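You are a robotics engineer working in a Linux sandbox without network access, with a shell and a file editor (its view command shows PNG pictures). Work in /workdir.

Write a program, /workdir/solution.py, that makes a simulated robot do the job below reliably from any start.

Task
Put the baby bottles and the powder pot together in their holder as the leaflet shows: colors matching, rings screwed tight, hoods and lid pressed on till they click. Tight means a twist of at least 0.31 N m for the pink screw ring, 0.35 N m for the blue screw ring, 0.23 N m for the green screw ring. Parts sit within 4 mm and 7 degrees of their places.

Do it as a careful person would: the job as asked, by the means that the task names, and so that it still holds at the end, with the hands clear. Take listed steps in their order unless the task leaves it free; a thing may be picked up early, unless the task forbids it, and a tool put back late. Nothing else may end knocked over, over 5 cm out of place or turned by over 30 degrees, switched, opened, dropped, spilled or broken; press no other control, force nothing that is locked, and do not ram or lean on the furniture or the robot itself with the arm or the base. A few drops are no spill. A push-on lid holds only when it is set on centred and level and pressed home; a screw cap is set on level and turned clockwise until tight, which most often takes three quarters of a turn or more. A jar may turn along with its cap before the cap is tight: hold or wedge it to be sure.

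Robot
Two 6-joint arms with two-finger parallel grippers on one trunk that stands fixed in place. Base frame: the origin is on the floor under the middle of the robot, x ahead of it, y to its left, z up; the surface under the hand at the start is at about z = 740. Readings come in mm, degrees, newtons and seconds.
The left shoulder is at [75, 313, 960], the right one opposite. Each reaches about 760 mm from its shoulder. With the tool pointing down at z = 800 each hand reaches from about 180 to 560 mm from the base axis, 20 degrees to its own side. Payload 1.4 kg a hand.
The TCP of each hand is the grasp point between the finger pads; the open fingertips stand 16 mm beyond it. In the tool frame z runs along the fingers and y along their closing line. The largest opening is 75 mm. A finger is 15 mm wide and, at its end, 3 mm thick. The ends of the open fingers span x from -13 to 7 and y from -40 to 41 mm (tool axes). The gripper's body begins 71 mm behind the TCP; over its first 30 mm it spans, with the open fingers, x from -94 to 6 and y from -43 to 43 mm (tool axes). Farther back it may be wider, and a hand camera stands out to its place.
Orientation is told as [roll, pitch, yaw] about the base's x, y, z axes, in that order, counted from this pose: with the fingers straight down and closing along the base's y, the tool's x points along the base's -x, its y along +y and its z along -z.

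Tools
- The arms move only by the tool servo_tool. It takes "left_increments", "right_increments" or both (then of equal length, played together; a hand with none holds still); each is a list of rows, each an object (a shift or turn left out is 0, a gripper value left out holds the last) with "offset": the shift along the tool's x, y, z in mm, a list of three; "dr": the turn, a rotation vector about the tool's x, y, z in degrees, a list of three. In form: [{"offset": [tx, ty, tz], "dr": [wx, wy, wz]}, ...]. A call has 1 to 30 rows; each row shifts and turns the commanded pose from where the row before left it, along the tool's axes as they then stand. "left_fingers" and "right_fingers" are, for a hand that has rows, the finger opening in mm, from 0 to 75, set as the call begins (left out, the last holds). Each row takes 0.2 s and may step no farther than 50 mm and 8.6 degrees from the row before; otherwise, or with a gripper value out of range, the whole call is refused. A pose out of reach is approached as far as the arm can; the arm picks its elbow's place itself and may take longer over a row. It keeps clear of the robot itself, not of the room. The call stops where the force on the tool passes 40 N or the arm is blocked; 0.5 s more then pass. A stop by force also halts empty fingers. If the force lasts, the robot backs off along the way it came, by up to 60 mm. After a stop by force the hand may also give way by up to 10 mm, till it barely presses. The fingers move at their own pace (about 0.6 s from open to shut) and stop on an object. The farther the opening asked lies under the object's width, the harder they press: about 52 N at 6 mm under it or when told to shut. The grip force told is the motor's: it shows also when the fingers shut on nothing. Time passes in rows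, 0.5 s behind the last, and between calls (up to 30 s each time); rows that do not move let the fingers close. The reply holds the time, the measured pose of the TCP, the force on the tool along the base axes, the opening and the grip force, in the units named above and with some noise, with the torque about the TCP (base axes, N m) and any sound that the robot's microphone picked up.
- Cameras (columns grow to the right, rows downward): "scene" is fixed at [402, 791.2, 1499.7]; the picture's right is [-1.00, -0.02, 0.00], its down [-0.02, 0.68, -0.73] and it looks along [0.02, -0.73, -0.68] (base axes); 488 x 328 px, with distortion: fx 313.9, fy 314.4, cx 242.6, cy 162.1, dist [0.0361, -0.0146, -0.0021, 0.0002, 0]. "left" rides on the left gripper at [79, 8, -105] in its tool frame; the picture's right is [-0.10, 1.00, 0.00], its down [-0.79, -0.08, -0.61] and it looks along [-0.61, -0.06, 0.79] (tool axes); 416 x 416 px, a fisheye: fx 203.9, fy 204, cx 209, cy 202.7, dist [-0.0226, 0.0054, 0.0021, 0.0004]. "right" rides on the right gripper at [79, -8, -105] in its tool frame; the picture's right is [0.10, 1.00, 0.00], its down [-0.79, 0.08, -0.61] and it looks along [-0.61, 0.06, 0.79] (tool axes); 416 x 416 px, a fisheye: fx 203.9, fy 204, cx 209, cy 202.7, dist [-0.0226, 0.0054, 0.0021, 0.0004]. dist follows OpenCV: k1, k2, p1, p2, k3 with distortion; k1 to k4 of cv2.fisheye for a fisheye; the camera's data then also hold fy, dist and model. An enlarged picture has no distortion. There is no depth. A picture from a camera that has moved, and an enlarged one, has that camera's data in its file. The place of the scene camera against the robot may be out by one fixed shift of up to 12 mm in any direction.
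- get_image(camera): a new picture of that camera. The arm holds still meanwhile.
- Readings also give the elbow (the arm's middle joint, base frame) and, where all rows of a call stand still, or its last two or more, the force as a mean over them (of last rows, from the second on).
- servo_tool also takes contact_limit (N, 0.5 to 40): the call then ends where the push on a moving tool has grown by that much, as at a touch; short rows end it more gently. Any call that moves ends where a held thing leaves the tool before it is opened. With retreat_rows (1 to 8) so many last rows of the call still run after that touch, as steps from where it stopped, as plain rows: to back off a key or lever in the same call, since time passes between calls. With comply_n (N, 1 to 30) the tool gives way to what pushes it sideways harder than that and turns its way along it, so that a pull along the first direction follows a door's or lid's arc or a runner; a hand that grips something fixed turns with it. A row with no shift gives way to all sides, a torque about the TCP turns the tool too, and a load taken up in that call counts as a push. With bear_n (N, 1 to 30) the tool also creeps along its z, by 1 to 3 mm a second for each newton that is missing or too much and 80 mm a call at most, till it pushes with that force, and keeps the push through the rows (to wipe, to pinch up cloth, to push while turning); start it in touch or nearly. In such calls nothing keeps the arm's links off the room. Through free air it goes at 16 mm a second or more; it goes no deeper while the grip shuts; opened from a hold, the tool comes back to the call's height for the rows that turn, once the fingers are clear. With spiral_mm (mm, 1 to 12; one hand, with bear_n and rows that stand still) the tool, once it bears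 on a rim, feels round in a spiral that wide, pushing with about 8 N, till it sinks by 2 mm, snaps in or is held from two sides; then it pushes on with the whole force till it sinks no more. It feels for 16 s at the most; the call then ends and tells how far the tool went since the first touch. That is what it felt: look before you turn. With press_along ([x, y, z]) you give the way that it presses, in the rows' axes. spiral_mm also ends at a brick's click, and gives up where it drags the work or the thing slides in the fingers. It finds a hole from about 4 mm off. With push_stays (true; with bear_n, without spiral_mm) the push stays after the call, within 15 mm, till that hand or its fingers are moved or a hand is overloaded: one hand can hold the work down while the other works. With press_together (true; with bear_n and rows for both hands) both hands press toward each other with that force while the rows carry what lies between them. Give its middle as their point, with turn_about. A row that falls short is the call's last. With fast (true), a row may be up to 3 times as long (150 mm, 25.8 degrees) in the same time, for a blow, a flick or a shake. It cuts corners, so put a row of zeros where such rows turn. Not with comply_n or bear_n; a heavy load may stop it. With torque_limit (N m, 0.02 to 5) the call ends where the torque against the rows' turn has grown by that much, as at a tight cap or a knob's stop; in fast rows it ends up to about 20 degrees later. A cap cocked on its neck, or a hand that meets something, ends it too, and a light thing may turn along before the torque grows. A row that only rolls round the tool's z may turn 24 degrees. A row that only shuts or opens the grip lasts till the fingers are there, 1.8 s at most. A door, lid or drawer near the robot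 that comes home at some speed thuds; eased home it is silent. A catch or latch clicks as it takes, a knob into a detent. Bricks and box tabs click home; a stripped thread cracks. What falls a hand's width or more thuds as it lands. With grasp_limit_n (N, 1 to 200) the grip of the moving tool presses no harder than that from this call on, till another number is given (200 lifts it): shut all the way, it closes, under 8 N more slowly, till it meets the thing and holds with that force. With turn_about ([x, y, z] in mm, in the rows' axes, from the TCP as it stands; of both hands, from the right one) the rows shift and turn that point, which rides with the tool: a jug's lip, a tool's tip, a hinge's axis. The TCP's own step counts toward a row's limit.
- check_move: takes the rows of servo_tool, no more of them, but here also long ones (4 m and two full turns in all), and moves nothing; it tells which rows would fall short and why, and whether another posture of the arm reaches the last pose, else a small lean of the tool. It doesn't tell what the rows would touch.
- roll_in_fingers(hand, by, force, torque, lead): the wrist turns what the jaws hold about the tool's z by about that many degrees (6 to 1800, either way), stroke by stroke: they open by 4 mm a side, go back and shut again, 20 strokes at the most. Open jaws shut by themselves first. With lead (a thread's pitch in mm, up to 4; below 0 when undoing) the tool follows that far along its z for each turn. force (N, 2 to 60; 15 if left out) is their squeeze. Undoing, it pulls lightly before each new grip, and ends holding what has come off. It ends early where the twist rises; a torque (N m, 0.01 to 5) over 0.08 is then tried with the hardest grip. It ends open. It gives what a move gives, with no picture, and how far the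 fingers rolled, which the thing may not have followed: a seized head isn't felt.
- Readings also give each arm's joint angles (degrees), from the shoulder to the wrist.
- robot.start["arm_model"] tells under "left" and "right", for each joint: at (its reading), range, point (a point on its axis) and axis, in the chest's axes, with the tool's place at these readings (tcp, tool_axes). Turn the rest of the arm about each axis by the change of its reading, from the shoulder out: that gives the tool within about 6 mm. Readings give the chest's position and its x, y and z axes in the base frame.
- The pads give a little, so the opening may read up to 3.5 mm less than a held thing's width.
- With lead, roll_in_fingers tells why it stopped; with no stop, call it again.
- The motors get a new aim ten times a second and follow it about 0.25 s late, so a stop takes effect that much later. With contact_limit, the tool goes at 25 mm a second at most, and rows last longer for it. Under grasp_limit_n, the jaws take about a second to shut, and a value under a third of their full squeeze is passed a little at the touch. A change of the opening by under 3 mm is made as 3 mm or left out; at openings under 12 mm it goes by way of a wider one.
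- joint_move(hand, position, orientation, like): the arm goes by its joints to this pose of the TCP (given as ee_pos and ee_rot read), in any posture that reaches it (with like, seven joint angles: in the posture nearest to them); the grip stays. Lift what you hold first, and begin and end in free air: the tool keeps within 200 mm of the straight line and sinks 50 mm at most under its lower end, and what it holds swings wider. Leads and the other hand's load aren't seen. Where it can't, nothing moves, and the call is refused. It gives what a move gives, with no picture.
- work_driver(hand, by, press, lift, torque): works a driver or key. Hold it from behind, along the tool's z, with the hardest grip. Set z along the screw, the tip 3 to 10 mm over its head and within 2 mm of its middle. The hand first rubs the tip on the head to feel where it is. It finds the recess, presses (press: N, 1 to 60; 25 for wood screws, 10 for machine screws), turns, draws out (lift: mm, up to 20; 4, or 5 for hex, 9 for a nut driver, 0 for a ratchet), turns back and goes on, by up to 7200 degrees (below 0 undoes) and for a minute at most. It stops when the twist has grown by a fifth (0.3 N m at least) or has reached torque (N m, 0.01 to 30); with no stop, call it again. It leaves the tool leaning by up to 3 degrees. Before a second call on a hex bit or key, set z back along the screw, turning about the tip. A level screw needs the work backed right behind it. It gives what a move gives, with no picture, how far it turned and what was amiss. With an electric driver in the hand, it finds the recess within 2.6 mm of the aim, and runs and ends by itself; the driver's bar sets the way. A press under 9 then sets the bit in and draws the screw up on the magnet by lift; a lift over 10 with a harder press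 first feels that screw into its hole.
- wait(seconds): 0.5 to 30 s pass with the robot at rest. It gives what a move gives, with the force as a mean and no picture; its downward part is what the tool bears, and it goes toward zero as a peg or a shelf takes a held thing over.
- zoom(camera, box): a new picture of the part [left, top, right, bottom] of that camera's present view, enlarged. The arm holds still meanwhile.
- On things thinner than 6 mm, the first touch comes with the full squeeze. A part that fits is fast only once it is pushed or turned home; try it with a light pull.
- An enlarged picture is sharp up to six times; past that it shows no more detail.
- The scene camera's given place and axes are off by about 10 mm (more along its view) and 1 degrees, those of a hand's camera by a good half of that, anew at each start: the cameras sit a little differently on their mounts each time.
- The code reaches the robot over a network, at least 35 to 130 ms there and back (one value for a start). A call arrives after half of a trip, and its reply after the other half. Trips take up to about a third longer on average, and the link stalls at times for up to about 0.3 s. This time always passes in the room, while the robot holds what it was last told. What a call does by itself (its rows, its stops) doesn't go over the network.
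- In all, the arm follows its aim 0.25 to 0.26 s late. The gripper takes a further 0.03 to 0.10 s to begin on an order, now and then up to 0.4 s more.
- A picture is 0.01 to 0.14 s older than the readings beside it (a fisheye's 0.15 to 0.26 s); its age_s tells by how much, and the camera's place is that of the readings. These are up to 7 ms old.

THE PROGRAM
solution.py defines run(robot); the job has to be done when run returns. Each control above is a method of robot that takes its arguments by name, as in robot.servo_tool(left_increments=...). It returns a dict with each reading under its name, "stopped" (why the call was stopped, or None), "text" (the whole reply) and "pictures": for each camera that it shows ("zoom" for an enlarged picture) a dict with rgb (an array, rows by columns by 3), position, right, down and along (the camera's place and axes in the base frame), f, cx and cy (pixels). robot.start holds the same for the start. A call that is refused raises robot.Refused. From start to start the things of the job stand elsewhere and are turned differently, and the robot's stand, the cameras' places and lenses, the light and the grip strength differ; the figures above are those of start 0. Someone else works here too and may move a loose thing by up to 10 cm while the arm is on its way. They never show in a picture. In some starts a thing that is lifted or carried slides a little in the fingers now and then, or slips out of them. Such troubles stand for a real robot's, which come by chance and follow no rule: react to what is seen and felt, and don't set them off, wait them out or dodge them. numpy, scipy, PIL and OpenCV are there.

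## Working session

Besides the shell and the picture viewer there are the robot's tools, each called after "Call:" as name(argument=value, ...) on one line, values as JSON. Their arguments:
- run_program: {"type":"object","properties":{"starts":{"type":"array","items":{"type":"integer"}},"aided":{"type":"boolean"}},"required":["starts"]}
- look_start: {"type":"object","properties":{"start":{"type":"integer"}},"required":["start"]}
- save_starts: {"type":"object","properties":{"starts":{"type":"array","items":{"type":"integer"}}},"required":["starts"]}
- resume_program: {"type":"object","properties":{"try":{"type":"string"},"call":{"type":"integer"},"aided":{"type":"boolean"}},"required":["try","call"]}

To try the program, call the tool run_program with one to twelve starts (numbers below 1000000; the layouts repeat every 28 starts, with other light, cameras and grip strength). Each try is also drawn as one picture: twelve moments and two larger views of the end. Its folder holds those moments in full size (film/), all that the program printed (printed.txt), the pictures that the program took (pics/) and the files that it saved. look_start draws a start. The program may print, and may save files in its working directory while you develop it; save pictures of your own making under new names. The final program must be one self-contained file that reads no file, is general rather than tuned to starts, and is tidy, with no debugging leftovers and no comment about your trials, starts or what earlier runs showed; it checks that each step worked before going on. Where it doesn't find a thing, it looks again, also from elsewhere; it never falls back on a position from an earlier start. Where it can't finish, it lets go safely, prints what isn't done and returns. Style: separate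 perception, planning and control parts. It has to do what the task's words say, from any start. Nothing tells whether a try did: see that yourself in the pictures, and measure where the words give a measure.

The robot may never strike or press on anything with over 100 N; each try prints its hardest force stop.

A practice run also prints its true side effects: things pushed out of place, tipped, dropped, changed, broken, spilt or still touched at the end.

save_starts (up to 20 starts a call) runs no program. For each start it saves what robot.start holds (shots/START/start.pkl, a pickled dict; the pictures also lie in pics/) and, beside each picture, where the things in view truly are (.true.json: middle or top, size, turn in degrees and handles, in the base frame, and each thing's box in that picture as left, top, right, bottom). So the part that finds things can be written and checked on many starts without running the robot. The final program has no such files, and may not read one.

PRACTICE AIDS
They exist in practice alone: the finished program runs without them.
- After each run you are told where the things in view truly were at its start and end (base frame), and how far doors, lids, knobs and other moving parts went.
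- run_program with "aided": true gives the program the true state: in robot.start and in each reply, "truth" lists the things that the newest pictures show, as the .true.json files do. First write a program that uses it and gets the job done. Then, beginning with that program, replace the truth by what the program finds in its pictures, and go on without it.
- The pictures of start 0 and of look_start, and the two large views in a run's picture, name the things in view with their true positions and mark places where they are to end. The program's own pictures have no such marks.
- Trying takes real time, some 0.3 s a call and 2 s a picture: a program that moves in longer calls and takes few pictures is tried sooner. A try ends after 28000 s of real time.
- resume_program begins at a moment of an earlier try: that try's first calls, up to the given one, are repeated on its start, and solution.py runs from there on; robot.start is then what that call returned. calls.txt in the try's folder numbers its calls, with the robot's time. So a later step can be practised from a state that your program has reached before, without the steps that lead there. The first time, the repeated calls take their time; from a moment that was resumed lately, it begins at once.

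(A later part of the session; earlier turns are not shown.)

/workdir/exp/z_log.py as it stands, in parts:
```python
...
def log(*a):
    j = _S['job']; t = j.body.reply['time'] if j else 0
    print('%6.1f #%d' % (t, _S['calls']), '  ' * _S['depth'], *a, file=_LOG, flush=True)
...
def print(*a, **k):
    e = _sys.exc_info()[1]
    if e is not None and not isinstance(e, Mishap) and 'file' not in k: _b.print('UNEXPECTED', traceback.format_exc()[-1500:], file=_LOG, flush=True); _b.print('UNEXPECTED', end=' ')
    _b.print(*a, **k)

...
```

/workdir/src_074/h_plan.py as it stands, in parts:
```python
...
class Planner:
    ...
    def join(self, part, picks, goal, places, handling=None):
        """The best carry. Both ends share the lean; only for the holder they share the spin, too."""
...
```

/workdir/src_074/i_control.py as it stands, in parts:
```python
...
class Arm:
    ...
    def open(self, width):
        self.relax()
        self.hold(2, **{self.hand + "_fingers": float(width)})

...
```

```bash
cd /workdir; cat src/i_control.py; cat dev/q3.py; cat exp/z_log.py | head -120
```

```text
# =============================================================================
# Control
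# =============================================================================

FELL_SHORT = "it fell short"
IDLE = np.zeros((3, 3))


def read_pose(reply, hand):
    rotation = Rotation.from_euler("xyz", reply[hand + "_ee_rot"], degrees=True).as_matrix()
    return pose(reply[hand + "_ee_pos"], rotation @ DOWN)


def read_joints(reply, hand):
    """The joint angles, sharpened by the finer reading of the TCP."""
    q = np.delete(np.array(reply[hand + "_joint angles"], float), 2)
    told, reckoned = read_pose(reply, hand), forward(hand, q)
    miss = np.r_[told[:3, 3] - reckoned[:3, 3], turn_vector(told[:3, :3] @ reckoned[:3, :3].T)]
    weight = 1 / np.array([0.1, 0.1, 0.1, 0.07, 0.07, 0.07])
    slope = weight[:, None] * jacobian(hand, q)
    return q + np.linalg.solve(slope.T @ slope + np.eye(6) / 0.06 ** 2, slope.T @ (weight * miss))


def steps_between(poses):
    """The steps from pose to pose, cut up where they are too long for a row."""
    steps = []
    for step in inverse(poses[:-1]) @ poses[1:]:
        count = int(max(length(step[:3, 3]) / 49.0, length(turn_vector(step[:3, :3])) / 8.5)) + 1
        marks = blend(pose(), step, np.linspace(0, 1, count + 1))
        steps += list(inverse(marks[:-1]) @ marks[1:])
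    return steps


class Arm:
    """One arm with its readings. Its joints trail their aims by friction, droop, and give under the tool's effort.

    All three are made up for here. An effort is a point in tool axes, a force exerted there, and a torque.
    """

    def __init__(self, body, hand):
        self.body, self.hand = body, hand
        picture = body.reply["pictures"][hand]
        self.lens = Lens(picture)
        self.model = ArmModel(hand, inverse(read_pose(body.reply, hand)) @ camera_pose(picture))
        self.q, self.command = read_joints(body.reply, hand), None
        self.slack, self.way, self.droop = np.zeros((3, 6))
        self.effort, self.curbed = IDLE, False
        self.trail = np.array([0.25, 0.7, 0.4, 0.55, 0.45, 0.5])

    @property
    def tool(self):
        return self.model.tool(self.q, self.slack)

    @property
    def opening(self):
        return self.reading("gripper_width")

    @property
    def aim(self):
        """The joint angles that the motors are now told to hold."""
        q = inverse_kinematics(self.hand, self.command)
        return np.where(np.isnan(q), self.q, q)

    def reading(self, name):
        return self.body.reply[f"{self.hand}_{name}"]

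    def torques(self, q):
        return joint_torques(self.hand, q, *self.effort)

    def note(self, way):
        q = read_joints(self.body.reply, self.hand) - FLEX * self.torques(self.q)
        self.slack = np.where(way != 0, way, np.clip(self.slack + (q - self.q) / 0.3, -1, 1))
        self.q = q

    def lag(self, most):
        """How much more than expected the joints that have last moved lag behind their aims.

        That tells nothing under an effort, or with the elbow nearly straight.
        """
        surprise = np.clip(self.aim - self.q - self.droop - self.trail * self.way, -most, most)
        return surprise * (self.way != 0) * (self.effort is IDLE and self.aim[2] > 22)

    def learn(self):
        surprise = self.lag(0.8)
        self.droop = self.droop + 0.15 * surprise
        self.trail = np.clip(self.trail + 0.15 * surprise * self.way, 0.1, 1.3)

    def adapt(self, most=1.2):
        """Fits the droop to the present posture and load; for an arm that has come to rest in free air."""
        if self.command is not None:
            self.droop = np.clip(self.droop + self.lag(most), -2.2, 2.2)

    def relax(self):
        """Ends the tool's effort.

        After a stop, or a command that the robot has curbed, the commanded pose is set anew to the measured one.
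        """
        if self.command is not None and self.effort is not IDLE and not self.curbed:
            self.body.exert({self.hand: IDLE})
        if self.command is None or self.curbed:
            self.command, self.way = read_pose(self.body.reply, self.hand), np.zeros(6)
            self.effort, self.curbed = IDLE, False
            with suppress(Mishap):   # it is refused close to the other hand
                self.body.call("joint_move", hand=self.hand, position=self.reading("ee_pos"),
                               orientation=self.reading("ee_rot"), like=self.reading("joint angles"))

    def exerting(self, effort):
        """The steps of the commanded pose that change the tool's effort where it stands."""
        if self.command is None:
            self.relax()
        before, self.effort = self.torques(self.q), effort
        aims = self.aim + np.linspace(0, 1, 5)[:, None] * GIVE * (self.torques(self.q) - before)
        aims = np.clip(aims[1:], JOINT_MIN, JOINT_MAX)
        return steps_between(np.concatenate([self.command[None], forward(self.hand, aims)]))

    def steps(self, route, speed, pushing):
        """The steps of the commanded pose that lead the joints along a route; notes the way that each last moves."""
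        if self.command is None or not pushing:
            self.relax()
        path = paced(self.hand, np.vstack([self.q, route]), speed)
        ways, way, turning = [], np.zeros(6), self.q.copy()
        for q in path:
            moved = (np.abs(q - turning) > 0.12) | ((q - turning) * way > 0)
            way = np.where(moved, np.sign(q - turning), way)
            turning = np.where(moved, q, turning)
            ways.append(way)
        aims = path + self.droop + self.trail * np.array(ways) + GIVE * self.torques(path)
        aims, self.way = np.clip(aims, JOINT_MIN, JOINT_MAX), way
        return steps_between(np.concatenate([self.command[None], forward(self.hand, aims)]))

    def move(self, route, speed=40.0, **options):
        """Follows a route; a soft part that gives way in the grip stops the arm as if lost, so it goes on then."""
        for _ in range(3):
            stopped = self.body.move({self.hand: route}, speed, **options)
            if "left the tool" not in (stopped or ""):
                break
            route = route[min(length(np.array(route) - self.q).argmin() + 1, len(route) - 1):]
        return stopped

    def line(self, *tools, speed=22.0, **options):
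        """Moves the tool straight from pose to pose; tells why it stopped, if it did."""
        ends = [self.tool, *tools]
        path = self.model.nearest(np.concatenate([blend(a, b, np.linspace(0.2, 1, 5)) for a, b in zip(ends, tools)]))
        reached = joint_room(path) > -2
        if not reached[-1]:
            raise Mishap("it is out of reach")
        return self.move(path[reached], speed, **options)

    def centre(self, point, target, within):
        """Brings a point in tool axes right over a target by the wrist's joints, which have the least friction."""
        before = np.inf
        for _ in range(4):
            miss = (target - apply(self.tool, point))[:2]
            if not within < length(miss) < before + 0.7:
                break
            before = length(miss)
            self.relax()
            slope = jacobian(self.hand, self.q, apply(forward(self.hand, self.q), point))[:2, 3:5]
            change = np.clip(np.linalg.solve(slope.T @ slope + 0.2 * np.eye(2), slope.T @ miss), -1.5, 1.5)
            resting, change = self.aim - self.trail * self.way, np.r_[0, 0, 0, change, 0]
            self.way = way = np.sign(change) * (np.abs(change) > 0.1)
            goal = resting + np.abs(way) * change + self.trail * way
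            run_up = goal - way * (2 * self.trail + 0.9)
            commands = forward(self.hand, np.array([self.aim, run_up, run_up, (run_up + goal) / 2, goal, goal]))
            self.body.play({self.hand: steps_between(commands)}, {self.hand: way})

    def hold(self, rows, **options):
        return self.body.play({self.hand: rows * [pose()]}, **options)

    def open(self, width):
        self.relax()
        self.hold(2, **{self.hand + "_fingers": float(width)})

    def shut(self, handling):
        for _ in range(2):
            if not self.hold(6, grasp_limit_n=handling.force, **{self.hand + "_fingers": handling.least}):
                break

    def holds(self, handling):
        """Whether there is something between the shut fingers; a light grip that does not show is read again."""
        if self.reading("grasp_force") < 1:
            self.body.call("wait", seconds=0.5)
        return self.reading("grasp_force") > 0.5 and self.opening > 0.5 * handling.width

    def grip(self, handling):
        """Shuts the fingers; tells if they have what they are meant to. Anything else is let go again."""
        self.shut(handling)
        if self.holds(handling) and abs(self.opening - handling.width) < handling.give:
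            return True
        if self.opening > 2:   # empty fingers stay shut, as their tips may be in a hole
            self.open(handling.opening)
        return False

    def push(self, point, force):
        """Pushes straight down at a point in tool axes, which has to be in touch; tells why it stopped, if it did."""
        return self.body.exert({self.hand: (point, -force * Z, 0.0)})

    def bear_down(self, depth):
        """Lowers the tool that far or till something holds it up, and leaves it resting there."""
        self.line(shifted(self.tool, -depth * Z), speed=5.0, rest=2)
        self.command = None
        self.relax()

    def feel_round(self):
        """Lets the tool, which bears on a rim, seek the opening in a spiral."""
        self.hold(4, bear_n=8, press_along=(-self.tool[2, :3]).tolist(), spiral_mm=4)
        self.command = None

    def picture(self):
        return Picture(self.body.call("get_image", camera=self.hand)["pictures"][self.hand], self)

    def enlarged(self, region):
        return self.body.call("zoom", camera=self.hand, box=region)["pictures"]["zoom"]

    def close_up(self, parts, margin, floor=0.0):
        return Picture(self.enlarged(framing(self.lens, self.tool @ self.model.mount, parts, margin, floor)), self)


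class Body:
    """The robot's controls, with the state of both arms kept up to date. sounds is all that it has heard."""

    def __init__(self, robot):
        self.robot, self.reply, self.sounds = robot, robot.start, []
        self.arms = {hand: Arm(self, hand) for hand in SIDE}

    def call(self, control, ways=None, **arguments):
        try:
            reply = getattr(self.robot, control)(**arguments)
        except self.robot.Refused as refusal:
            raise Mishap(f"a call was refused ({refusal})") from refusal
        if reply.get("heard"):
            self.sounds.append(str(reply["heard"]))
        if "left_ee_pos" in reply:
            self.reply = reply
            for hand, arm in self.arms.items():
                arm.note((ways or {}).get(hand, np.zeros(6)))
        return reply

    def play(self, steps, ways=None, **options):
        """Plays a list of steps for each moving hand; tells why it stopped, if it did."""
        count = max(len(own) for own in steps.values())
        for first in range(0, count, 30):
            chunks = {hand: [*own, *count * [pose()]][first:min(first + 30, count)] for hand, own in steps.items()}
            rows = {hand + "_increments": [{"offset": step[:3, 3].tolist(), "dr": turn_vector(step[:3, :3]).tolist()}
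                                           for step in chunk] for hand, chunk in chunks.items()}
            reply = self.call("servo_tool", ways, **rows, **options)
            stopped = reply["stopped"]
            for hand, chunk in chunks.items():
                arm = self.arms[hand]
                known = arm.command is not None and not stopped
                arm.command = np.linalg.multi_dot([arm.command, *chunk]) if known else None
                arm.curbed |= f"{hand} hand out of reach" in reply["text"]
            if stopped:
                return stopped
        return None

    def exert(self, efforts):
        """Changes the effort of each given hand; tells why it stopped, if it did."""
        return self.play({hand: self.arms[hand].exerting(effort) + 2 * [pose()] for hand, effort in efforts.items()})

    def move(self, routes, speed=40.0, rest=0, pushing=False, **options):
        """Moves each hand through its list of joint angles and rests some rows; tells why it stopped, if it did."""
        steps = {hand: self.arms[hand].steps(route, speed, pushing) + rest * [pose()] for hand, route in routes.items()}
        stopped = self.play(steps, {hand: self.arms[hand].way for hand in routes}, **options)
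        for hand in () if stopped else routes:
            arm = self.arms[hand]
            wanted, there = forward(hand, routes[hand][-1]), forward(hand, arm.q)
            if np.abs(arm.q - routes[hand][-1]).max() > 3.5 and not pushing:
                arm.command, arm.droop = None, arm.droop / 2
            else:
                arm.learn()
            miss = (there - wanted)[:3, 3] * [1.0, 1.0, 0.4]   # a load makes the arm sag
            if length(miss) > 26 or length(turn_vector(wanted[:3, :3].T @ there[:3, :3])) > 7 + 5 * pushing:
                arm.command, stopped = None, FELL_SHORT
        return stopped
from lib import *
import re
run=sys.argv[1]; call=int(sys.argv[2])
cs=sorted(int(re.findall(r'\d+',f)[-1]) for f in glob.glob(f'/workdir/runs/{run}/state_*.pkl')); c=max(x for x in cs if x<=call)
pl,st=state(run,c)
for col in BOTTLE_COLOURS:
    if any(p.kind=='feeder' and p.colour==col for p in pl.parts): pl.stacks[col]=('feeder','hood')
for p in pl.parts:
    if p.loose and p.kind in ('lid','hood'):
        t0=time.time(); c=pl.somehow(pl.next_carry,p,0); q=pl.models[c.hand].joints(c.end)
        print(p.name,c.hand,'seat' if c.goal.well else 'rest',c.goal.centre.round(),'cost %.1f'%c.cost,q.round(),'over %.0f'%overreach(c.hand,q[None],66,25)[0],'%.1fs'%(time.time()-t0))


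# ---------------------------------------------------------------- development log
import pickle, time as _time, functools, traceback, os, copy
np.set_printoptions(precision=1, suppress=True, linewidth=220)
_LOG = open('log.txt', 'w'); _PICS = open('looks.pkl', 'wb'); _S = dict(calls=0, job=None, depth=0, pics=0, truth=None)
def log(*a):
    j = _S['job']; t = j.body.reply['time'] if j else 0
    print('%6.1f #%d' % (t, _S['calls']), '  ' * _S['depth'], *a, file=_LOG, flush=True)
def _lean(T): return int(round(np.degrees(np.arcsin(-T[2, 0]))))
def _fmt(v):
    if isinstance(v, Part): return '%s@%s/%.0f' % (v.name, v.centre.round(1), angle_between(v.axis, Z))
    if isinstance(v, Arm): return v.hand[0].upper()
    if isinstance(v, Carry): return 'Carry(%s %s%s lean %d -> %s %s lean %d cost %.1f)' % (v.hand, _fmt(v.part), '' if v.handling is HANDLING[v.part.kind] else ' SPARE', _lean(v.part.frame @ v.grasp), 'seat' if v.goal.well else 'rest', v.goal.centre.round(), _lean(v.end), v.cost)
    if isinstance(v, np.ndarray) and v.shape == (4, 4): return 'T%s yaw %d lean %d' % (v[:3, 3].round(1), heading(-v[:3, 0]), _lean(v))
    if isinstance(v, np.ndarray): return str(v.round(1)) if v.size < 7 else 'arr%s' % (v.shape,)
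    if isinstance(v, (tuple, list)): return '(' + ', '.join(_fmt(x) for x in v[:5]) + ')'
    if isinstance(v, float): return '%.2f' % v
    if isinstance(v, Picture): return 'pic%d' % getattr(v, 'number', -1)
    if isinstance(v, Fit): return 'Fit q%.2f s%.2f' % (v.quality, v.share)
    if isinstance(v, Sighting): return 'Sight %.2f %s' % (v.score, _fmt(v.part))
    return str(v)[:60]
def _wrap(cls, name, after=None):
    f = getattr(cls, name)
    @functools.wraps(f)
    def g(self, *a, **k):
        log(name, *[_fmt(x) for x in a]); _S['depth'] += 1
        try: r = f(self, *a, **k)
        except Mishap as e: log('MISHAP', e); raise
        finally: _S['depth'] -= 1
        extra = after(self, *a) if after else ''
        if r is not None or extra: log(' ', name, '->', _fmt(r), extra or '')
        return r
    setattr(cls, name, g)
def _true(point, n=1):
    T = _S['truth'] or []
    T = sorted(T, key=lambda t: length(np.array(t['centre']) - point))[:n]
    return ' '.join('[%s %s yaw %s tilt %s z%s]' % (t['name'], t['centre'], t['yaw'], t['tilt'], t['foot_top_z']) for t in T)
_call = Body.call
_JL = open('joints.txt', 'w')
def _logged_call(self, control, ways=None, **k):
    r = _call(self, control, ways, **k); _S['calls'] += 1
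    if r.get('truth'): _S['truth'] = r['truth']
    if control == 'servo_tool':
        special = {x: (v if isinstance(v, bool) else np.round(v, 2)) for x, v in k.items() if not x.endswith(('increments','along'))}
        for h in SIDE:
            if h + '_increments' in k and (r['stopped'] or r.get('heard') or set(special) - {'left_fingers', 'right_fingers'}):
                a = self.arms[h]
                log('.', h[0], len(k[h + '_increments']), ' '.join('%s=%s' % x for x in special.items()), _fmt(a.tool), 'F', r.get(h + '_mean force', r[h + '_ft_force']), 'M', r[h + '_ft_torque'], 'w', a.opening, 'gf', r[h + '_grasp_force'], r.get('heard') or '', (r['stopped'] or '')[:70],
                    {x: v for x, v in r.items() if not x.startswith(('left', 'right', 'chest', 'stop')) and x not in ('stopped', 'text', 'time', 'truth', 'pictures', 'heard')} or '')
    return r
Body.call = _logged_call
_pinit = Picture.__init__
def _logged_picture(self, data, arm):
    _pinit(self, data, arm); j = _S['job']; self.number = _S['pics']; _S['pics'] += 1
    d = dict(data); d['rgb'] = cv2.imencode('.png', data['rgb'])[1]
    parts = [(p.kind, p.colour, p.pose, j.parts.index(p.well) if p.well else None) for p in j.parts] if j else []
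    pickle.dump(dict(n=self.number, data=d, hand=arm.hand, q=arm.q, slack=arm.slack, w=arm.opening, model=dict(arm.model.__dict__), parts=parts, truth=_S['truth'], held=j.parts.index(j.hold.part) if j and j.hold else None), _PICS); _PICS.flush()
Picture.__init__ = _logged_picture
def _wrapf(name, show):
    f = globals()[name]
    def g(*a, **k):
        r = f(*a, **k); s = show(r, *a)
        if s: log('~', name, s)
        return r
    globals()[name] = g
_wrapf('fit_tilted', lambda r, pic, part, *a: '%s %s d%s score %.2f %s' % (_fmt(pic), _fmt(r[0]), (r[0].centre - part.centre).round(1), r[1], _true(r[0].centre)))
_wrapf('overlap', lambda r, pic, part, *a: part.well is not None and not pic.lens.fisheye and _S['job'].hold is not None and '%s %.2f' % (part.kind, r))
_wrapf('judge', lambda r, pic, part, *a: not pic.lens.fisheye and '%s %s d%s %s' % (_fmt(pic), _fmt(r), (r.part.centre - part.centre).round(1), _true(r.part.centre)))
_wrapf('fit_parts', lambda r, pic, parts, *a: not pic.lens.fisheye and (len(parts) > 1 or parts[0].kind == 'well' or np.array_equal(a[1], (10, 10, 2.0)) or np.array_equal(a[1], (4, 4, 2.0))) and _S['job'] and _S['job'].planner and '%s %s %s d%s' % (_fmt(pic), [p.kind for p in parts], _fmt(r), (apply(r.motion, parts[-1].centre) - parts[-1].centre).round(1)))
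_review = review
def review(picture, parts, carried):
    before = [p.centre for p in parts]; _review(picture, parts, carried)
    moved = ['%s %s' % (p.name, (p.centre - b).round()) for p, b in zip(parts, before) if length(p.centre - b) > 9]
    if moved: log('~ review', _fmt(picture), 'moved', moved)
for _n in ('take_stock', 'look_round', 'take', 'relay', 'seat', 'sight_seat', 'press', 'tighten', 'screw_down', 'steady', 'twist', 'press_home', 'let_go', 'lower_on', 'inspect', 'put_away', 'put_aside', 'put_down_here'):
    _wrap(Job, _n)
_wrap(Job, 'look_at_held', lambda j, arm: 'inside %s axis %s' % (j.hold.inside[:3, 3].round(1), (100 * j.hold.inside[:3, 2]).round()))
_lo = Job.is_down
def _lower(self, arm, seat):
    r = _lo(self, arm, seat); log('  is_down', r); log('  lowered', ((arm.tool @ self.hold.inside)[:3, 3] - seat).round(1)); return r
Job.is_down = _lower
_so = Job.slide_on
def _slide_on(self, arm, seat):
    def tr():
        T = self.body.call('get_image', camera=arm.hand).get('truth') if AIDED else None
        if not T: return ''
        c = (arm.tool @ self.hold.inside)[:3, 3]; near = lambda k: min([t for t in T if k in t['name']], key=lambda t: length(flat(np.array(t['centre']) - c)), default=None)
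        t, v = near('teat'), near('vent')
        ax = unit(flat(arm.tool[:3, 0])); R = np.array([ax, np.cross(Z, ax)])
        return '?' if t is None or v is None else 'd%s tilt %d/%d z%d' % ((R @ (np.array(t['centre']) - v['centre'])).round().astype(int), t['tilt'], v['tilt'], t['foot_top_z'][0])
    w = arm.opening; a = tr(); log('before', a); z = (arm.tool @ self.hold.inside)[2, 3] - seat[2] + 7; r = _so(self, arm, seat); log('SLIDE', r, 'z %.1f %.1f' % (z, (arm.tool @ self.hold.inside)[2, 3] - seat[2] + 7), 'lean', _lean(arm.tool), 'q3 %.0f' % arm.q[2], 'w', w, arm.opening, 'gf', arm.reading('grasp_force'), '|', a, '|', tr()); return r
Job.slide_on = _slide_on
_ror = Job.rest_on_rim
def _rest_on_rim(arm, place, depth):
    z0 = arm.tool[2, 3]; r = _ror(arm, place, depth); log('REST asked %.1f went %.1f datum %+.1f F' % (depth, z0 - arm.tool[2, 3], (r - place)[2, 3]), arm.reading('ft_force'), 'foot z %.1f' % r[2, 3]); return r
Job.rest_on_rim = staticmethod(_rest_on_rim)
_ls = Job.look_at_seat
def _look_at_seat(self, arm, well, seat):
    n = _S['pics']; r = _ls(self, arm, well, seat); log('GATE pic%d' % n, self.hold.part.kind, 'prior', seat.round(2).tolist(), 'd', (r - seat).round(1)); return r
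Job.look_at_seat = _look_at_seat
_ex = Body.exert
def _exert(self, efforts):
    r = _ex(self, efforts)
    for h, e in efforts.items():
        a = self.arms[h]; log('. push', h[0], '%.0f' % length(e[1]), _fmt(a.tool), 'F', a.reading('ft_force'), 'w', a.opening, self.reply.get('heard') or '', r or '')
    return r
Body.exert = _exert
_ds = Job.descend
def _descend(self, arm, tool, height):
    c = _S['calls']
    try: _ds(self, arm, tool, height)
    finally: log('DESC', (arm.tool - tool)[:3, 3].round(1), 'q3 %.0f' % arm.q[2], 'droop', arm.droop.round(1), 'calls', _S['calls'] - c, 'grace', self.planner.grace)
Job.descend = _descend
_mv = Body.move
def _move(self, routes, *a, **k):
    r = _mv(self, routes, *a, **k)
    if r == FELL_SHORT: log('SHORT', {h: (self.arms[h].q - routes[h][-1]).round(1) for h in routes}, {h: self.arms[h].q for h in routes})
    return r
Body.move = _move
```

```bash
cd /workdir; grep -n "lid" runs/074_start184/log.txt | grep -E "take |Carry" | head; n=$(grep -n "take .*lid" runs/074_start184/log.txt | head -1 | cut -d: -f1); sed -n "$n,$((n+60))p" runs/074_start184/log.txt | cut -c1-200
```

```text
851:1408.7 #808  take L Carry(left yellow lid@[533.6 146.5 746. ]/0 lean 22 -> seat [ 423. -135.  806.] lean 22 cost 3.7)
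971:1566.4 #882  take L Carry(left yellow lid@[529.7 146.7 746. ]/0 lean 10 -> rest [ 334. -126.  746.] lean 10 cost 1.3)
984:1597.4 #899  take R Carry(right yellow lid@[ 335.6 -124.7  746. ]/0 lean -7 -> seat [ 426. -133.  806.] lean -7 cost 2.7)
1408.7 #808  take L Carry(left yellow lid@[533.6 146.5 746. ]/0 lean 22 -> seat [ 423. -135.  806.] lean 22 cost 3.7)
1416.9 #812    ~ judge pic207 Sight 0.90 yellow lid@[531.2 146.4 749. ]/0 d[-2.5 -0.1  3. ] [pot lid [535.0, 145.0, 746.0] yaw -49.0 tilt 0 z[740.0, 753.0]]
1421.1 #814    centre [ 0.2 -1.6 -1.5] -> [ 0.2 -1.6 -1.5] 0
1421.1 #814    DESC [-0.2  1.6  1.5] q3 89 droop [-0.  -0.1 -0.2  0.4  0.1 -0. ] calls 2 grace 0.0
1423.1 #815    . l 6 grasp_limit_n=59 left_fingers=0.0 T[527.3 149.6 763.7] yaw -19 lean 23 F [-0.45, 0.02, 2.07] M [-0.06, 0.08, -0.03] w 50.8 gf 52.7   
1424.7 #816    take -> True 
1424.7 #816  seat L yellow well@[ 423.1 -135.2  768. ]/0
1424.7 #816    sight_seat L yellow well@[ 423.1 -135.2  768. ]/0
1428.0 #818      ~ review pic208 moved ['pink well [10.  3.  0.]', 'blue well [10.  3.  0.]', 'green well [11.  3.  0.]', 'yellow well [11.  3.  0.]', 'cream pot [11.  3.  0.]', 'pink feeder [10.  3. 
1428.0 #818      look_at_held L
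1428.0 #819        ~ fit_tilted pic209 yellow lid@[ 439.8 -106.2  884.1]/0 d[-0.4  0.4 -1.2] score 0.99 [pot lid [434.0, -109.0, 881.0] yaw -72.0 tilt 2 z[873.0, 889.0]]
1428.0 #819        look_at_held -> None inside [ 4.6 -0.1 21.8] axis [-38.   0. -92.]
1428.0 #820      ~ fit_parts pic210 ['well', 'pot'] Fit q0.46 s0.70 d[-0.1 -0.5  3.5]
1428.0 #820      sight_seat -> T[ 431.4 -129.6  825.4] yaw -44 lean 23 
1428.0 #820    lower_on L yellow well@[ 434.5 -132.   768. ]/0 T[ 431.4 -129.6  825.4] yaw -44 lean 23 0.00
1430.5 #822      ~ fit_tilted pic211 yellow lid@[ 436.6 -133.   847.9]/0 d[-0.6  0.8  0.8] score 0.89 [pot lid [431.0, -136.0, 843.0] yaw -72.0 tilt 1 z[836.0, 849.0]]
1430.5 #822      ~ fit_parts pic211 ['well', 'pot'] Fit q0.41 s0.66 d[-0.4 -0.8 -5.2]
1430.5 #822      ~ fit_parts pic211 ['well', 'pot'] Fit q0.43 s0.66 d[-0.4 -0.8 -5.2]
1430.5 #822      GATE pic211 lid prior [434.39, -132.47, 803.53] d [0. 0. 0.]
1433.1 #824      ~ fit_tilted pic212 yellow lid@[ 434.4 -131.1  827. ]/2 d[-0.3  0.7  0.4] score 0.94 [pot lid [429.0, -136.0, 823.0] yaw -72.0 tilt 2 z[815.0, 830.0]]
1433.1 #824      ~ fit_parts pic212 ['well', 'pot'] Fit q0.50 s0.39 d[ 0.2  0.5 -1.3]
1433.1 #824      GATE pic212 lid prior [434.39, -132.47, 803.53] d [ 0.2  0.5 -1.3]
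1434.8 #825      centre [  0.4  -0.9 -18.7] -> [ -1.7   0.5 -15.9] 1
1438.4 #827      . push l 5 T[ 432.4 -132.3  833.1] yaw -44 lean 24 F [2.0, -2.5, 7.5] w 50.6  
1438.4 #827        is_down False
1438.4 #827        lowered [ 0.1 -2.3 10.3]
1455.3 #828      . l 4 bear_n=8 spiral_mm=4 T[ 427.3 -135.   831.8] yaw -44 lean 27 F [0.01, 0.19, 8.66] M [0.17, 0.15, -0.03] w 50.6 gf 51.9   {'the left tool went since the first touch': [0.7, 0.1, 
1455.3 #828        is_down False
1455.3 #828        lowered [-4.5 -5.6  9.2]
1455.3 #828      lower_on -> ([ 434.6 -131.9  802.3], False) 
1457.4 #830    sight_seat L yellow well@[ 434.5 -132.   768. ]/0
1458.6 #832      look_at_held L
1458.6 #833        ~ fit_tilted pic214 yellow lid@[ 448.1 -108.9  880.3]/3 d[ 0.6 -1.1 -0.9] score 1.00 [pot lid [442.0, -112.0, 877.0] yaw -73.0 tilt 5 z[867.0, 886.0]]
1458.6 #833        look_at_held -> None inside [ 5.3 -0.1 21.1] axis [-46.   1. -89.]
1458.6 #834      ~ fit_parts pic215 ['well', 'pot'] Fit q0.47 s0.70 d[ 0.3 -1.5  3.4]
1458.6 #834      sight_seat -> T[ 431.5 -129.5  824.6] yaw -49 lean 27 
1458.6 #834    lower_on L yellow well@[ 434.5 -131.6  768. ]/0 T[ 431.5 -129.5  824.6] yaw -49 lean 27 0.00
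1460.5 #836      ~ fit_tilted pic216 yellow lid@[ 435.8 -127.3  839.7]/2 d[0.  0.  0.2] score 0.63 [pot lid [438.0, -128.0, 837.0] yaw -76.0 tilt 2 z[829.0, 845.0]]
1460.5 #836      ~ fit_parts pic216 ['well', 'pot'] Fit q0.09 s0.29 d[-0.6  0.6 -0.2]
1460.5 #836      ~ fit_parts pic216 ['well', 'pot'] Fit q0.29 s0.40 d[-8.8 -6.7 -3. ]
1460.5 #836      GATE pic216 lid prior [434.79, -133.05, 803.39] d [0. 0. 0.]
1462.7 #838      ~ fit_tilted pic217 yellow lid@[ 433.6 -129.8  820.3]/2 d[-2.   0.7  1.2] score 0.03 [pot lid [438.0, -131.0, 817.0] yaw -76.0 tilt 2 z[810.0, 825.0]]
1462.7 #838      ~ fit_tilted pic217 yellow lid@[ 447.6 -142.9  810.3]/2 d[ 12.  -12.4  -8.8] score 0.05 [pot lid [438.0, -131.0, 817.0] yaw -76.0 tilt 2 z[810.0, 825.0]]
1462.7 #838      ~ fit_tilted pic217 yellow lid@[ 447.4 -142.5  812.8]/9 d[ 10.7 -10.8  -6.7] score 0.05 [pot lid [438.0, -131.0, 817.0] yaw -76.0 tilt 2 z[810.0, 825.0]]
1462.7 #838      ~ fit_tilted pic217 yellow lid@[406.9 -94.6 843.7]/10 d[-27.6  34.6  24.7] score 0.01 [green screw ring [402.0, -59.0, 860.0] yaw -130.0 tilt 0 z[849.0, 871.0]]
1462.7 #838      ~ fit_tilted pic217 yellow lid@[403.4 -89.7 843.9]/33 d[-34.4  43.3  23.5] score 0.01 [green screw ring [402.0, -59.0, 860.0] yaw -130.0 tilt 0 z[849.0, 871.0]]
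1462.7 #838      ~ fit_tilted pic217 yellow lid@[ 428.8 -122.7  825.1]/29 d[-4.5  5.1  5.7] score 0.00 [pot lid [438.0, -131.0, 817.0] yaw -76.0 tilt 2 z[810.0, 825.0]]
1462.7 #838      ~ fit_parts pic217 ['well', 'pot'] Fit q0.06 s0.30 d[ 0.  -0.3  0.8]
1462.7 #838      ~ fit_parts pic217 ['well', 'pot'] Fit q0.06 s0.30 d[-0.1 -0.3  0.9]
1462.7 #838      GATE pic217 lid prior [434.79, -133.05, 803.39] d [0. 0. 0.]
1464.6 #839      centre [-0.7 -2.6 -9.7] -> [ -3.1   2.1 -14.4] 1
1468.2 #841      . push l 5 T[ 435.4 -134.4  832. ] yaw -49 lean 29 F [-1.6, 1.0, 8.9] w 50.4  
1468.2 #841        is_down False
1468.2 #841        lowered [ 4.  -5.5  7.7]
1484.9 #842      . l 4 bear_n=8 spiral_mm=4 T[ 434.5 -135.   831.2] yaw -49 lean 31 F [-0.04, 0.01, 9.05] M [0.09, 0.04, -0.02] w 50.4 gf 51.5   {'the left tool went since the first touch': [1.0, 0.2,
1484.9 #842        is_down False
1484.9 #842        lowered [ 3.4 -6.8  7.1]
1484.9 #842      lower_on -> ([ 434.8 -133.   803.4], False) 
1486.9 #844    sight_seat L yellow well@[ 434.5 -131.6  768. ]/0
1488.2 #846      look_at_held L
1488.2 #847        ~ fit_tilted pic219 yellow lid@[ 418.7 -159.9  887.3]/2 d[-0.3  0.3  0. ] score 0.97 [pot lid [412.0, -164.0, 884.0] yaw -78.0 tilt 4 z[875.0, 893.0]]
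```

```bash
cd /workdir; for r in runs/0{60,61,66,68,74}_start*; do echo -n "$(basename $r): "; grep -E "take . Carry.* lid@" $r/log.txt | sed -E 's/.*Carry\((.)[a-z]* [a-z]* lid@.* -> (seat|rest) (\[.*\]) lean (-?[0-9]+) cost ([0-9.]+).*/\1 \2 l\4 c\5;/' | tr '\n' ' '; n=$(grep -n "take . Carry.* lid@" $r/log.txt | head -1 | cut -d: -f1); [ -n "$n" ] && echo -n " notdown: $(tail -n +$n $r/log.txt | grep -c 'is_down False')"; echo; done
```

```text
060_start82: l seat l-2 c1.2;  notdown: 1
060_start84: l seat l2 c0.8;  notdown: 4
060_start85: r seat l15 c4.2; l rest l10 c1.3; r seat l0 c1.0;  notdown: 11
060_start86: l rest l7 c1.0; r seat l2 c0.9;  notdown: 3
060_start90: l seat l5 c0.9;  notdown: 7
060_start92: l rest l0 c0.8; r seat l-2 c0.8;  notdown: 2
060_start95: 
060_start99: l rest l5 c0.9; l seat l0 c0.9;  notdown: 0
061_start101: l rest l18 c1.3; r seat l0 c1.0;  notdown: 1
061_start102: l rest l0 c0.9; r seat l2 c0.9;  notdown: 2
061_start114: l rest l10 c1.0; r seat l2 c0.9;  notdown: 4
061_start123: l seat l25 c4.5;  notdown: 3
061_start93: l seat l5 c1.1;  notdown: 4
061_start94: l rest l35 c2.3; r seat l2 c0.9;  notdown: 0
061_start97: l seat l25 c5.1;  notdown: 1
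061_start98: l seat l2 c0.8;  notdown: 8
066_start103: l rest l-18 c1.9; l seat l5 c1.0;  notdown: 2
066_start105: l seat l-2 c0.9;  notdown: 0
066_start107: r rest l5 c0.8; r seat l0 c0.7;  notdown: 5
066_start108: l seat l10 c1.2;  notdown: 0
066_start109: l rest l35 c2.2; l seat l0 c0.9;  notdown: 2
066_start111: l rest l10 c1.2; r seat l2 c1.1;  notdown: 5
066_start128: l seat l-30 c7.6;  notdown: 0
066_start235: l seat l22 c4.3;  notdown: 4
068_start115: l seat l5 c0.9; l seat l-5 c1.6;  notdown: 8
068_start116: l seat l-7 c2.2;  notdown: 0
068_start117: l seat l0 c0.9;  notdown: 0
068_start119: r rest l48 c3.2; r seat l0 c0.8;  notdown: 0
068_start124: 
068_start132: r seat l-12 c2.7;  notdown: 1
068_start156: l rest l15 c1.2; r seat l0 c1.0;  notdown: 3
068_start263: l seat l25 c4.5;  notdown: 4
074_start112: l seat l2 c0.8;  notdown: 1
074_start122: l rest l38 c2.3; r seat l-2 c0.9;  notdown: 0
074_start126: l seat l2 c0.8;  notdown: 4
074_start134: l rest l30 c1.8; l seat l2 c0.9;  notdown: 4
074_start144: l seat l18 c2.6;  notdown: 1
074_start147: l rest l25 c1.9; r seat l-2 c1.2;  notdown: 0
074_start152: l seat l2 c1.0;  notdown: 0
074_start184: l seat l22 c3.7; l rest l10 c1.3; r seat l-7 c2.7;  notdown: 8
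```

```bash
cd /workdir; cat > dev/s1.py <<'E'
import glob,re,collections
rows=[]
for r in sorted(glob.glob('/workdir/runs/0[67]*_start*')):
    if r.split('/')[-1][:3] not in ('060','061','066','068','074'): continue
    kind=None;cur=None
    for l in open(r+'/log.txt'):
        m=re.search(r'take . Carry\(\w+ (\w+) (\w+)@',l)
        if m: kind=m[2]; n=0
        m=re.search(r'lower_on . .*lean (-?\d+)',l)
        if m: cur=[r.split('/')[-1],kind,int(m[1]),n,[]]; n+=1; rows.append(cur)
        m=re.search(r'is_down (\w+)',l)
        if m and cur: cur[4].append(m[1][0])
for k in ('lid','hood','ring','bottle','pot','feeder','vent'):
    print(k)
    for lo,hi in ((-99,-12),(-12,-4),(-4,4),(4,12),(12,18),(18,30),(30,200)):
        c=collections.Counter(''.join(x[4]) for x in rows if x[1]==k and lo<=x[2]<hi and x[3]==0)
        if c: print('  ',lo,hi,dict(c))
E
python3 dev/s1.py
```

```text
lid
   -99 -12 {'TT': 1}
   -12 -4 {'TT': 5}
   -4 4 {'TT': 10, 'FF': 13, 'FT': 1}
   4 12 {'FF': 3, 'TT': 1}
   12 18 {'FF': 1, 'FT': 1}
   18 30 {'FF': 4, 'FT': 1}
hood
   -99 -12 {'FT': 1}
   -12 -4 {'TT': 3}
   -4 4 {'TT': 49, 'FT': 1}
   4 12 {'FT': 5, 'TT': 38}
   12 18 {'FT': 3, 'TT': 4}
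   18 30 {'FT': 1, 'TT': 4}
   30 200 {'TT': 1}
ring
   -12 -4 {'TT': 5}
   -4 4 {'TT': 48, 'FT': 1, 'FF': 2}
   4 12 {'TT': 31, 'FF': 5, 'FT': 3}
   12 18 {'TT': 9, 'FF': 1}
   18 30 {'TT': 6, 'FT': 1}
   30 200 {'TT': 1}
bottle
   -12 -4 {'TT': 2}
   -4 4 {'TT': 45}
   4 12 {'TT': 20}
   12 18 {'TT': 13, 'FF': 1}
   18 30 {'TT': 14}
   30 200 {'TT': 23, 'FT': 1, '': 1, 'FF': 1}
pot
   -12 -4 {'TT': 1}
   -4 4 {'TT': 11, 'FF': 1}
   4 12 {'TT': 4, 'FF': 2}
   18 30 {'TT': 13}
   30 200 {'': 1, 'TT': 7, 'FF': 2}
feeder
   -4 4 {'TT': 83}
   4 12 {'TT': 29}
vent
   -99 -12 {'F': 4, 'T': 67}
   12 18 {'T': 1}
   18 30 {'T': 3, 'F': 1}
   30 200 {'T': 42, 'F': 1}
```

```bash
cd /workdir; cat > dev/s2.py <<'E'
import glob,re,collections,sys
for r in sorted(glob.glob('/workdir/runs/0[67]*_start*')):
    if r.split('/')[-1][:3] not in sys.argv[2:]: continue
    kind=None;out=[]
    for l in open(r+'/log.txt'):
        m=re.search(r'take . Carry\(\w+ (\w+) (\w+)@',l)
        if m: kind=m[2]
        if kind!=sys.argv[1]: continue
        m=re.search(r'lower_on . .*yaw (-?\d+) lean (-?\d+)',l)
        if m: out.append('| y%s l%s'%(m[1],m[2]))
        m=re.search(r'lowered (\[.*\])',l)
        if m: out.append(re.sub(r'\s+',' ',m[1]).replace('[ ','['))
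        if re.search('snap|click',l): out.append('CLICK')
    print(r.split('/')[-1][:3],r.split('start')[-1],' '.join(out)[:260])
E
python3 dev/s2.py lid 061 066 068 074
```

```text
061 101 | y-4 l-1 [0.3 0.6 3.9] [0.3 0.6 3.9] CLICK CLICK
061 102 | y-39 l2 [0.6 0. 9.7] CLICK [-2.8 -0.5 7.3]
061 114 | y-19 l2 [1.4 0.4 11.7] [2.3 -0.5 12. ] | y-19 l5 [0.9 -0.2 11. ] [0.3 0.5 6.1] | y-19 l9 [-2. -1. 4.8] [-2. -1. 4.8] CLICK CLICK
061 123 | y-70 l24 [3.2 -2.3 10.7] [3.3 -4.5 15.1] | y-70 l30 [1.8 -0.7 7.3] [2.6 -1.7 3. ] CLICK CLICK
061 93 | y-49 l5 [0. -1.7 12.1] [0.8 -2.3 11.7] | y-54 l8 [1.6 -3.4 12.5] [2.2 -3.6 12.1] | y-59 l12 [-0.6 -1.4 4.8] [-0.6 -1.4 4.8] CLICK CLICK
061 94 | y-35 l2 [0.3 0.7 1.5] [0.3 0.7 1.5] CLICK CLICK
061 97 | y-69 l24 [-4.4 1. 6.3] [-4. -2.8 4.1] CLICK CLICK
061 98 | y-39 l2 [0.7 0.1 11.9] [0.9 -0.5 12. ] | y-39 l3 [0.4 0.4 11.6] [-1.2 2. 6.1] | y-39 l3 [-2.3 5.6 13. ] [-1.4 4.2 13. ] | y-39 l2 [-2.1 0.3 10.1] CLICK [-2. -0.2 6.2]
066 103 | y-40 l4 [4.3 -6.1 11.6] [4.4 -6.1 11. ] | y-45 l4 [-0.9 2.3 3.5] [-0.9 2.3 3.5] CLICK CLICK
066 105 | y29 l-5 [-0.2 -0.3 1.3] [-0.2 -0.3 1.3] CLICK CLICK
066 107 | y5 l1 [-3.1 -2.6 11.6] [-2.8 -2.5 12.2] | y5 l-1 [-2.5 -1.2 9.9] [-2.1 -1. 9.8] | y-19 l-4 CLICK CLICK [0.5 0.4 3. ] [0.5 0.4 3. ]
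066 108 | y-45 l9 [1. 0.1 0.9] [1. 0.1 0.9] CLICK CLICK
066 109 | y35 l-2 [-0.4 -1.1 10.1] [-2.7 -0.7 6.6] | y35 l0 [-0.6 1.1 3.2] [-0.6 1.1 3.2] CLICK CLICK
066 111 | y-49 l1 [1.3 -0.8 10.4] [1.1 1.4 10.1] | y-49 l2 [4. 0.2 10.4] [4.3 0.4 10.1] | y-49 l0 CLICK CLICK [-1.4 2.1 3.9] [-1.4 2.1 3.9]
066 128 | y-143 l-29 [1.6 -3.9 1.9] [1.6 -3.9 1.9] CLICK CLICK
066 235 | y-65 l22 [2.8 -2.7 13.2] [3.1 -3.9 11.7] | y-70 l28 [3.7 -2. 12.9] [2.6 -3.9 11.7] | y-6 l34 [-0.9 -1.2 3.6] [-0.9 -1.2 3.6] CLICK CLICK
068 115 | y-35 l3 [3. -5.6 8.5] [2.8 -5.3 7.3] | y-35 l4 [-0.2 0. 9.4] [-1.9 1.9 8.2] | y-40 l7 [2.2 -4.3 12.2] [1.6 -6. 12.5] | y-40 l7 [0.8 -1.8 8.5] [1.6 -2.3 6.3] | y-140 l-5 [0.8 0. 5.5] [0.8 0. 5.5] CLICK CLICK
068 116 | y-154 l-8 [0.8 1.4 3.6] [0.8 1.4 3.6]
068 117 | y34 l-1 [-0.4 0.7 1.1] [-0.4 0.7 1.1] CLICK CLICK
068 119 | y-34 l-2 [-1. -0.6 5.1] [-1. -0.6 5.1] CLICK CLICK
068 124 
068 132 | y-115 l-12 [1. 0.1 3. ] [1. 0.1 3. ] CLICK CLICK
068 156 | y-59 l-1 [1.4 0.8 12.3] CLICK [-1.3 2.3 9. ]
068 263 | y-69 l24 [3.4 -4. 12. ] [3.2 -5.2 10. ] | y-1 l39 [3.9 -4.3 10.8] [5. -3.7 10.5] | y3 l41 [0.1 0.2 4.2] [0.1 0.2 4.2] CLICK CLICK
074 112 | y-35 l2 CLICK CLICK [0.4 0.5 3.2] [0.4 0.5 3.2]
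074 122 | y-30 l-2 [0. 0.4 3.5] [0. 0.4 3.5] CLICK CLICK
074 126 | y-40 l2 [-1.4 1.8 6.1] [-2. 0.7 6.1] | y-40 l2 [0.8 0.4 10.3] [-0.6 1. 8.7] | y-40 l3 [-1.1 1.4 4.9] [-1.1 1.4 4.9] CLICK CLICK
074 134 | y-34 l2 [3.7 -6.2 12.5] [3.3 -7.6 12.4] | y-39 l4 [3.1 -6.2 14. ] [3.5 -7.4 15. ] | y-44 l8 [-2.5 2.5 6. ] [-2.5 2.5 6. ] CLICK CLICK
074 144 | y-55 l17 [0.4 -1.7 8.2] [-1.5 1.8 4.6] CLICK CLICK
074 147 | y-120 l-3 [1.8 0.7 3.2] [1.8 0.7 3.2] CLICK CLICK
074 152 | y35 l2 [0.4 -1.4 2.2] [0.4 -1.4 2.2] CLICK CLICK
074 184 | y-44 l23 [0.1 -2.3 10.3] [-4.5 -5.6 9.2] | y-49 l27 [4. -5.5 7.7] [3.4 -6.8 7.1] | y-50 l31 [1.3 -5.5 8.4] [1.2 -6.4 7.8] | y-50 l34 [5.4 -6.9 7.5] [5.4 -8.3 6.3] | y-4 l-7 CLICK CLICK [-0.1 -1.7 3.3] [-0.1 -1.7 3.3]
```

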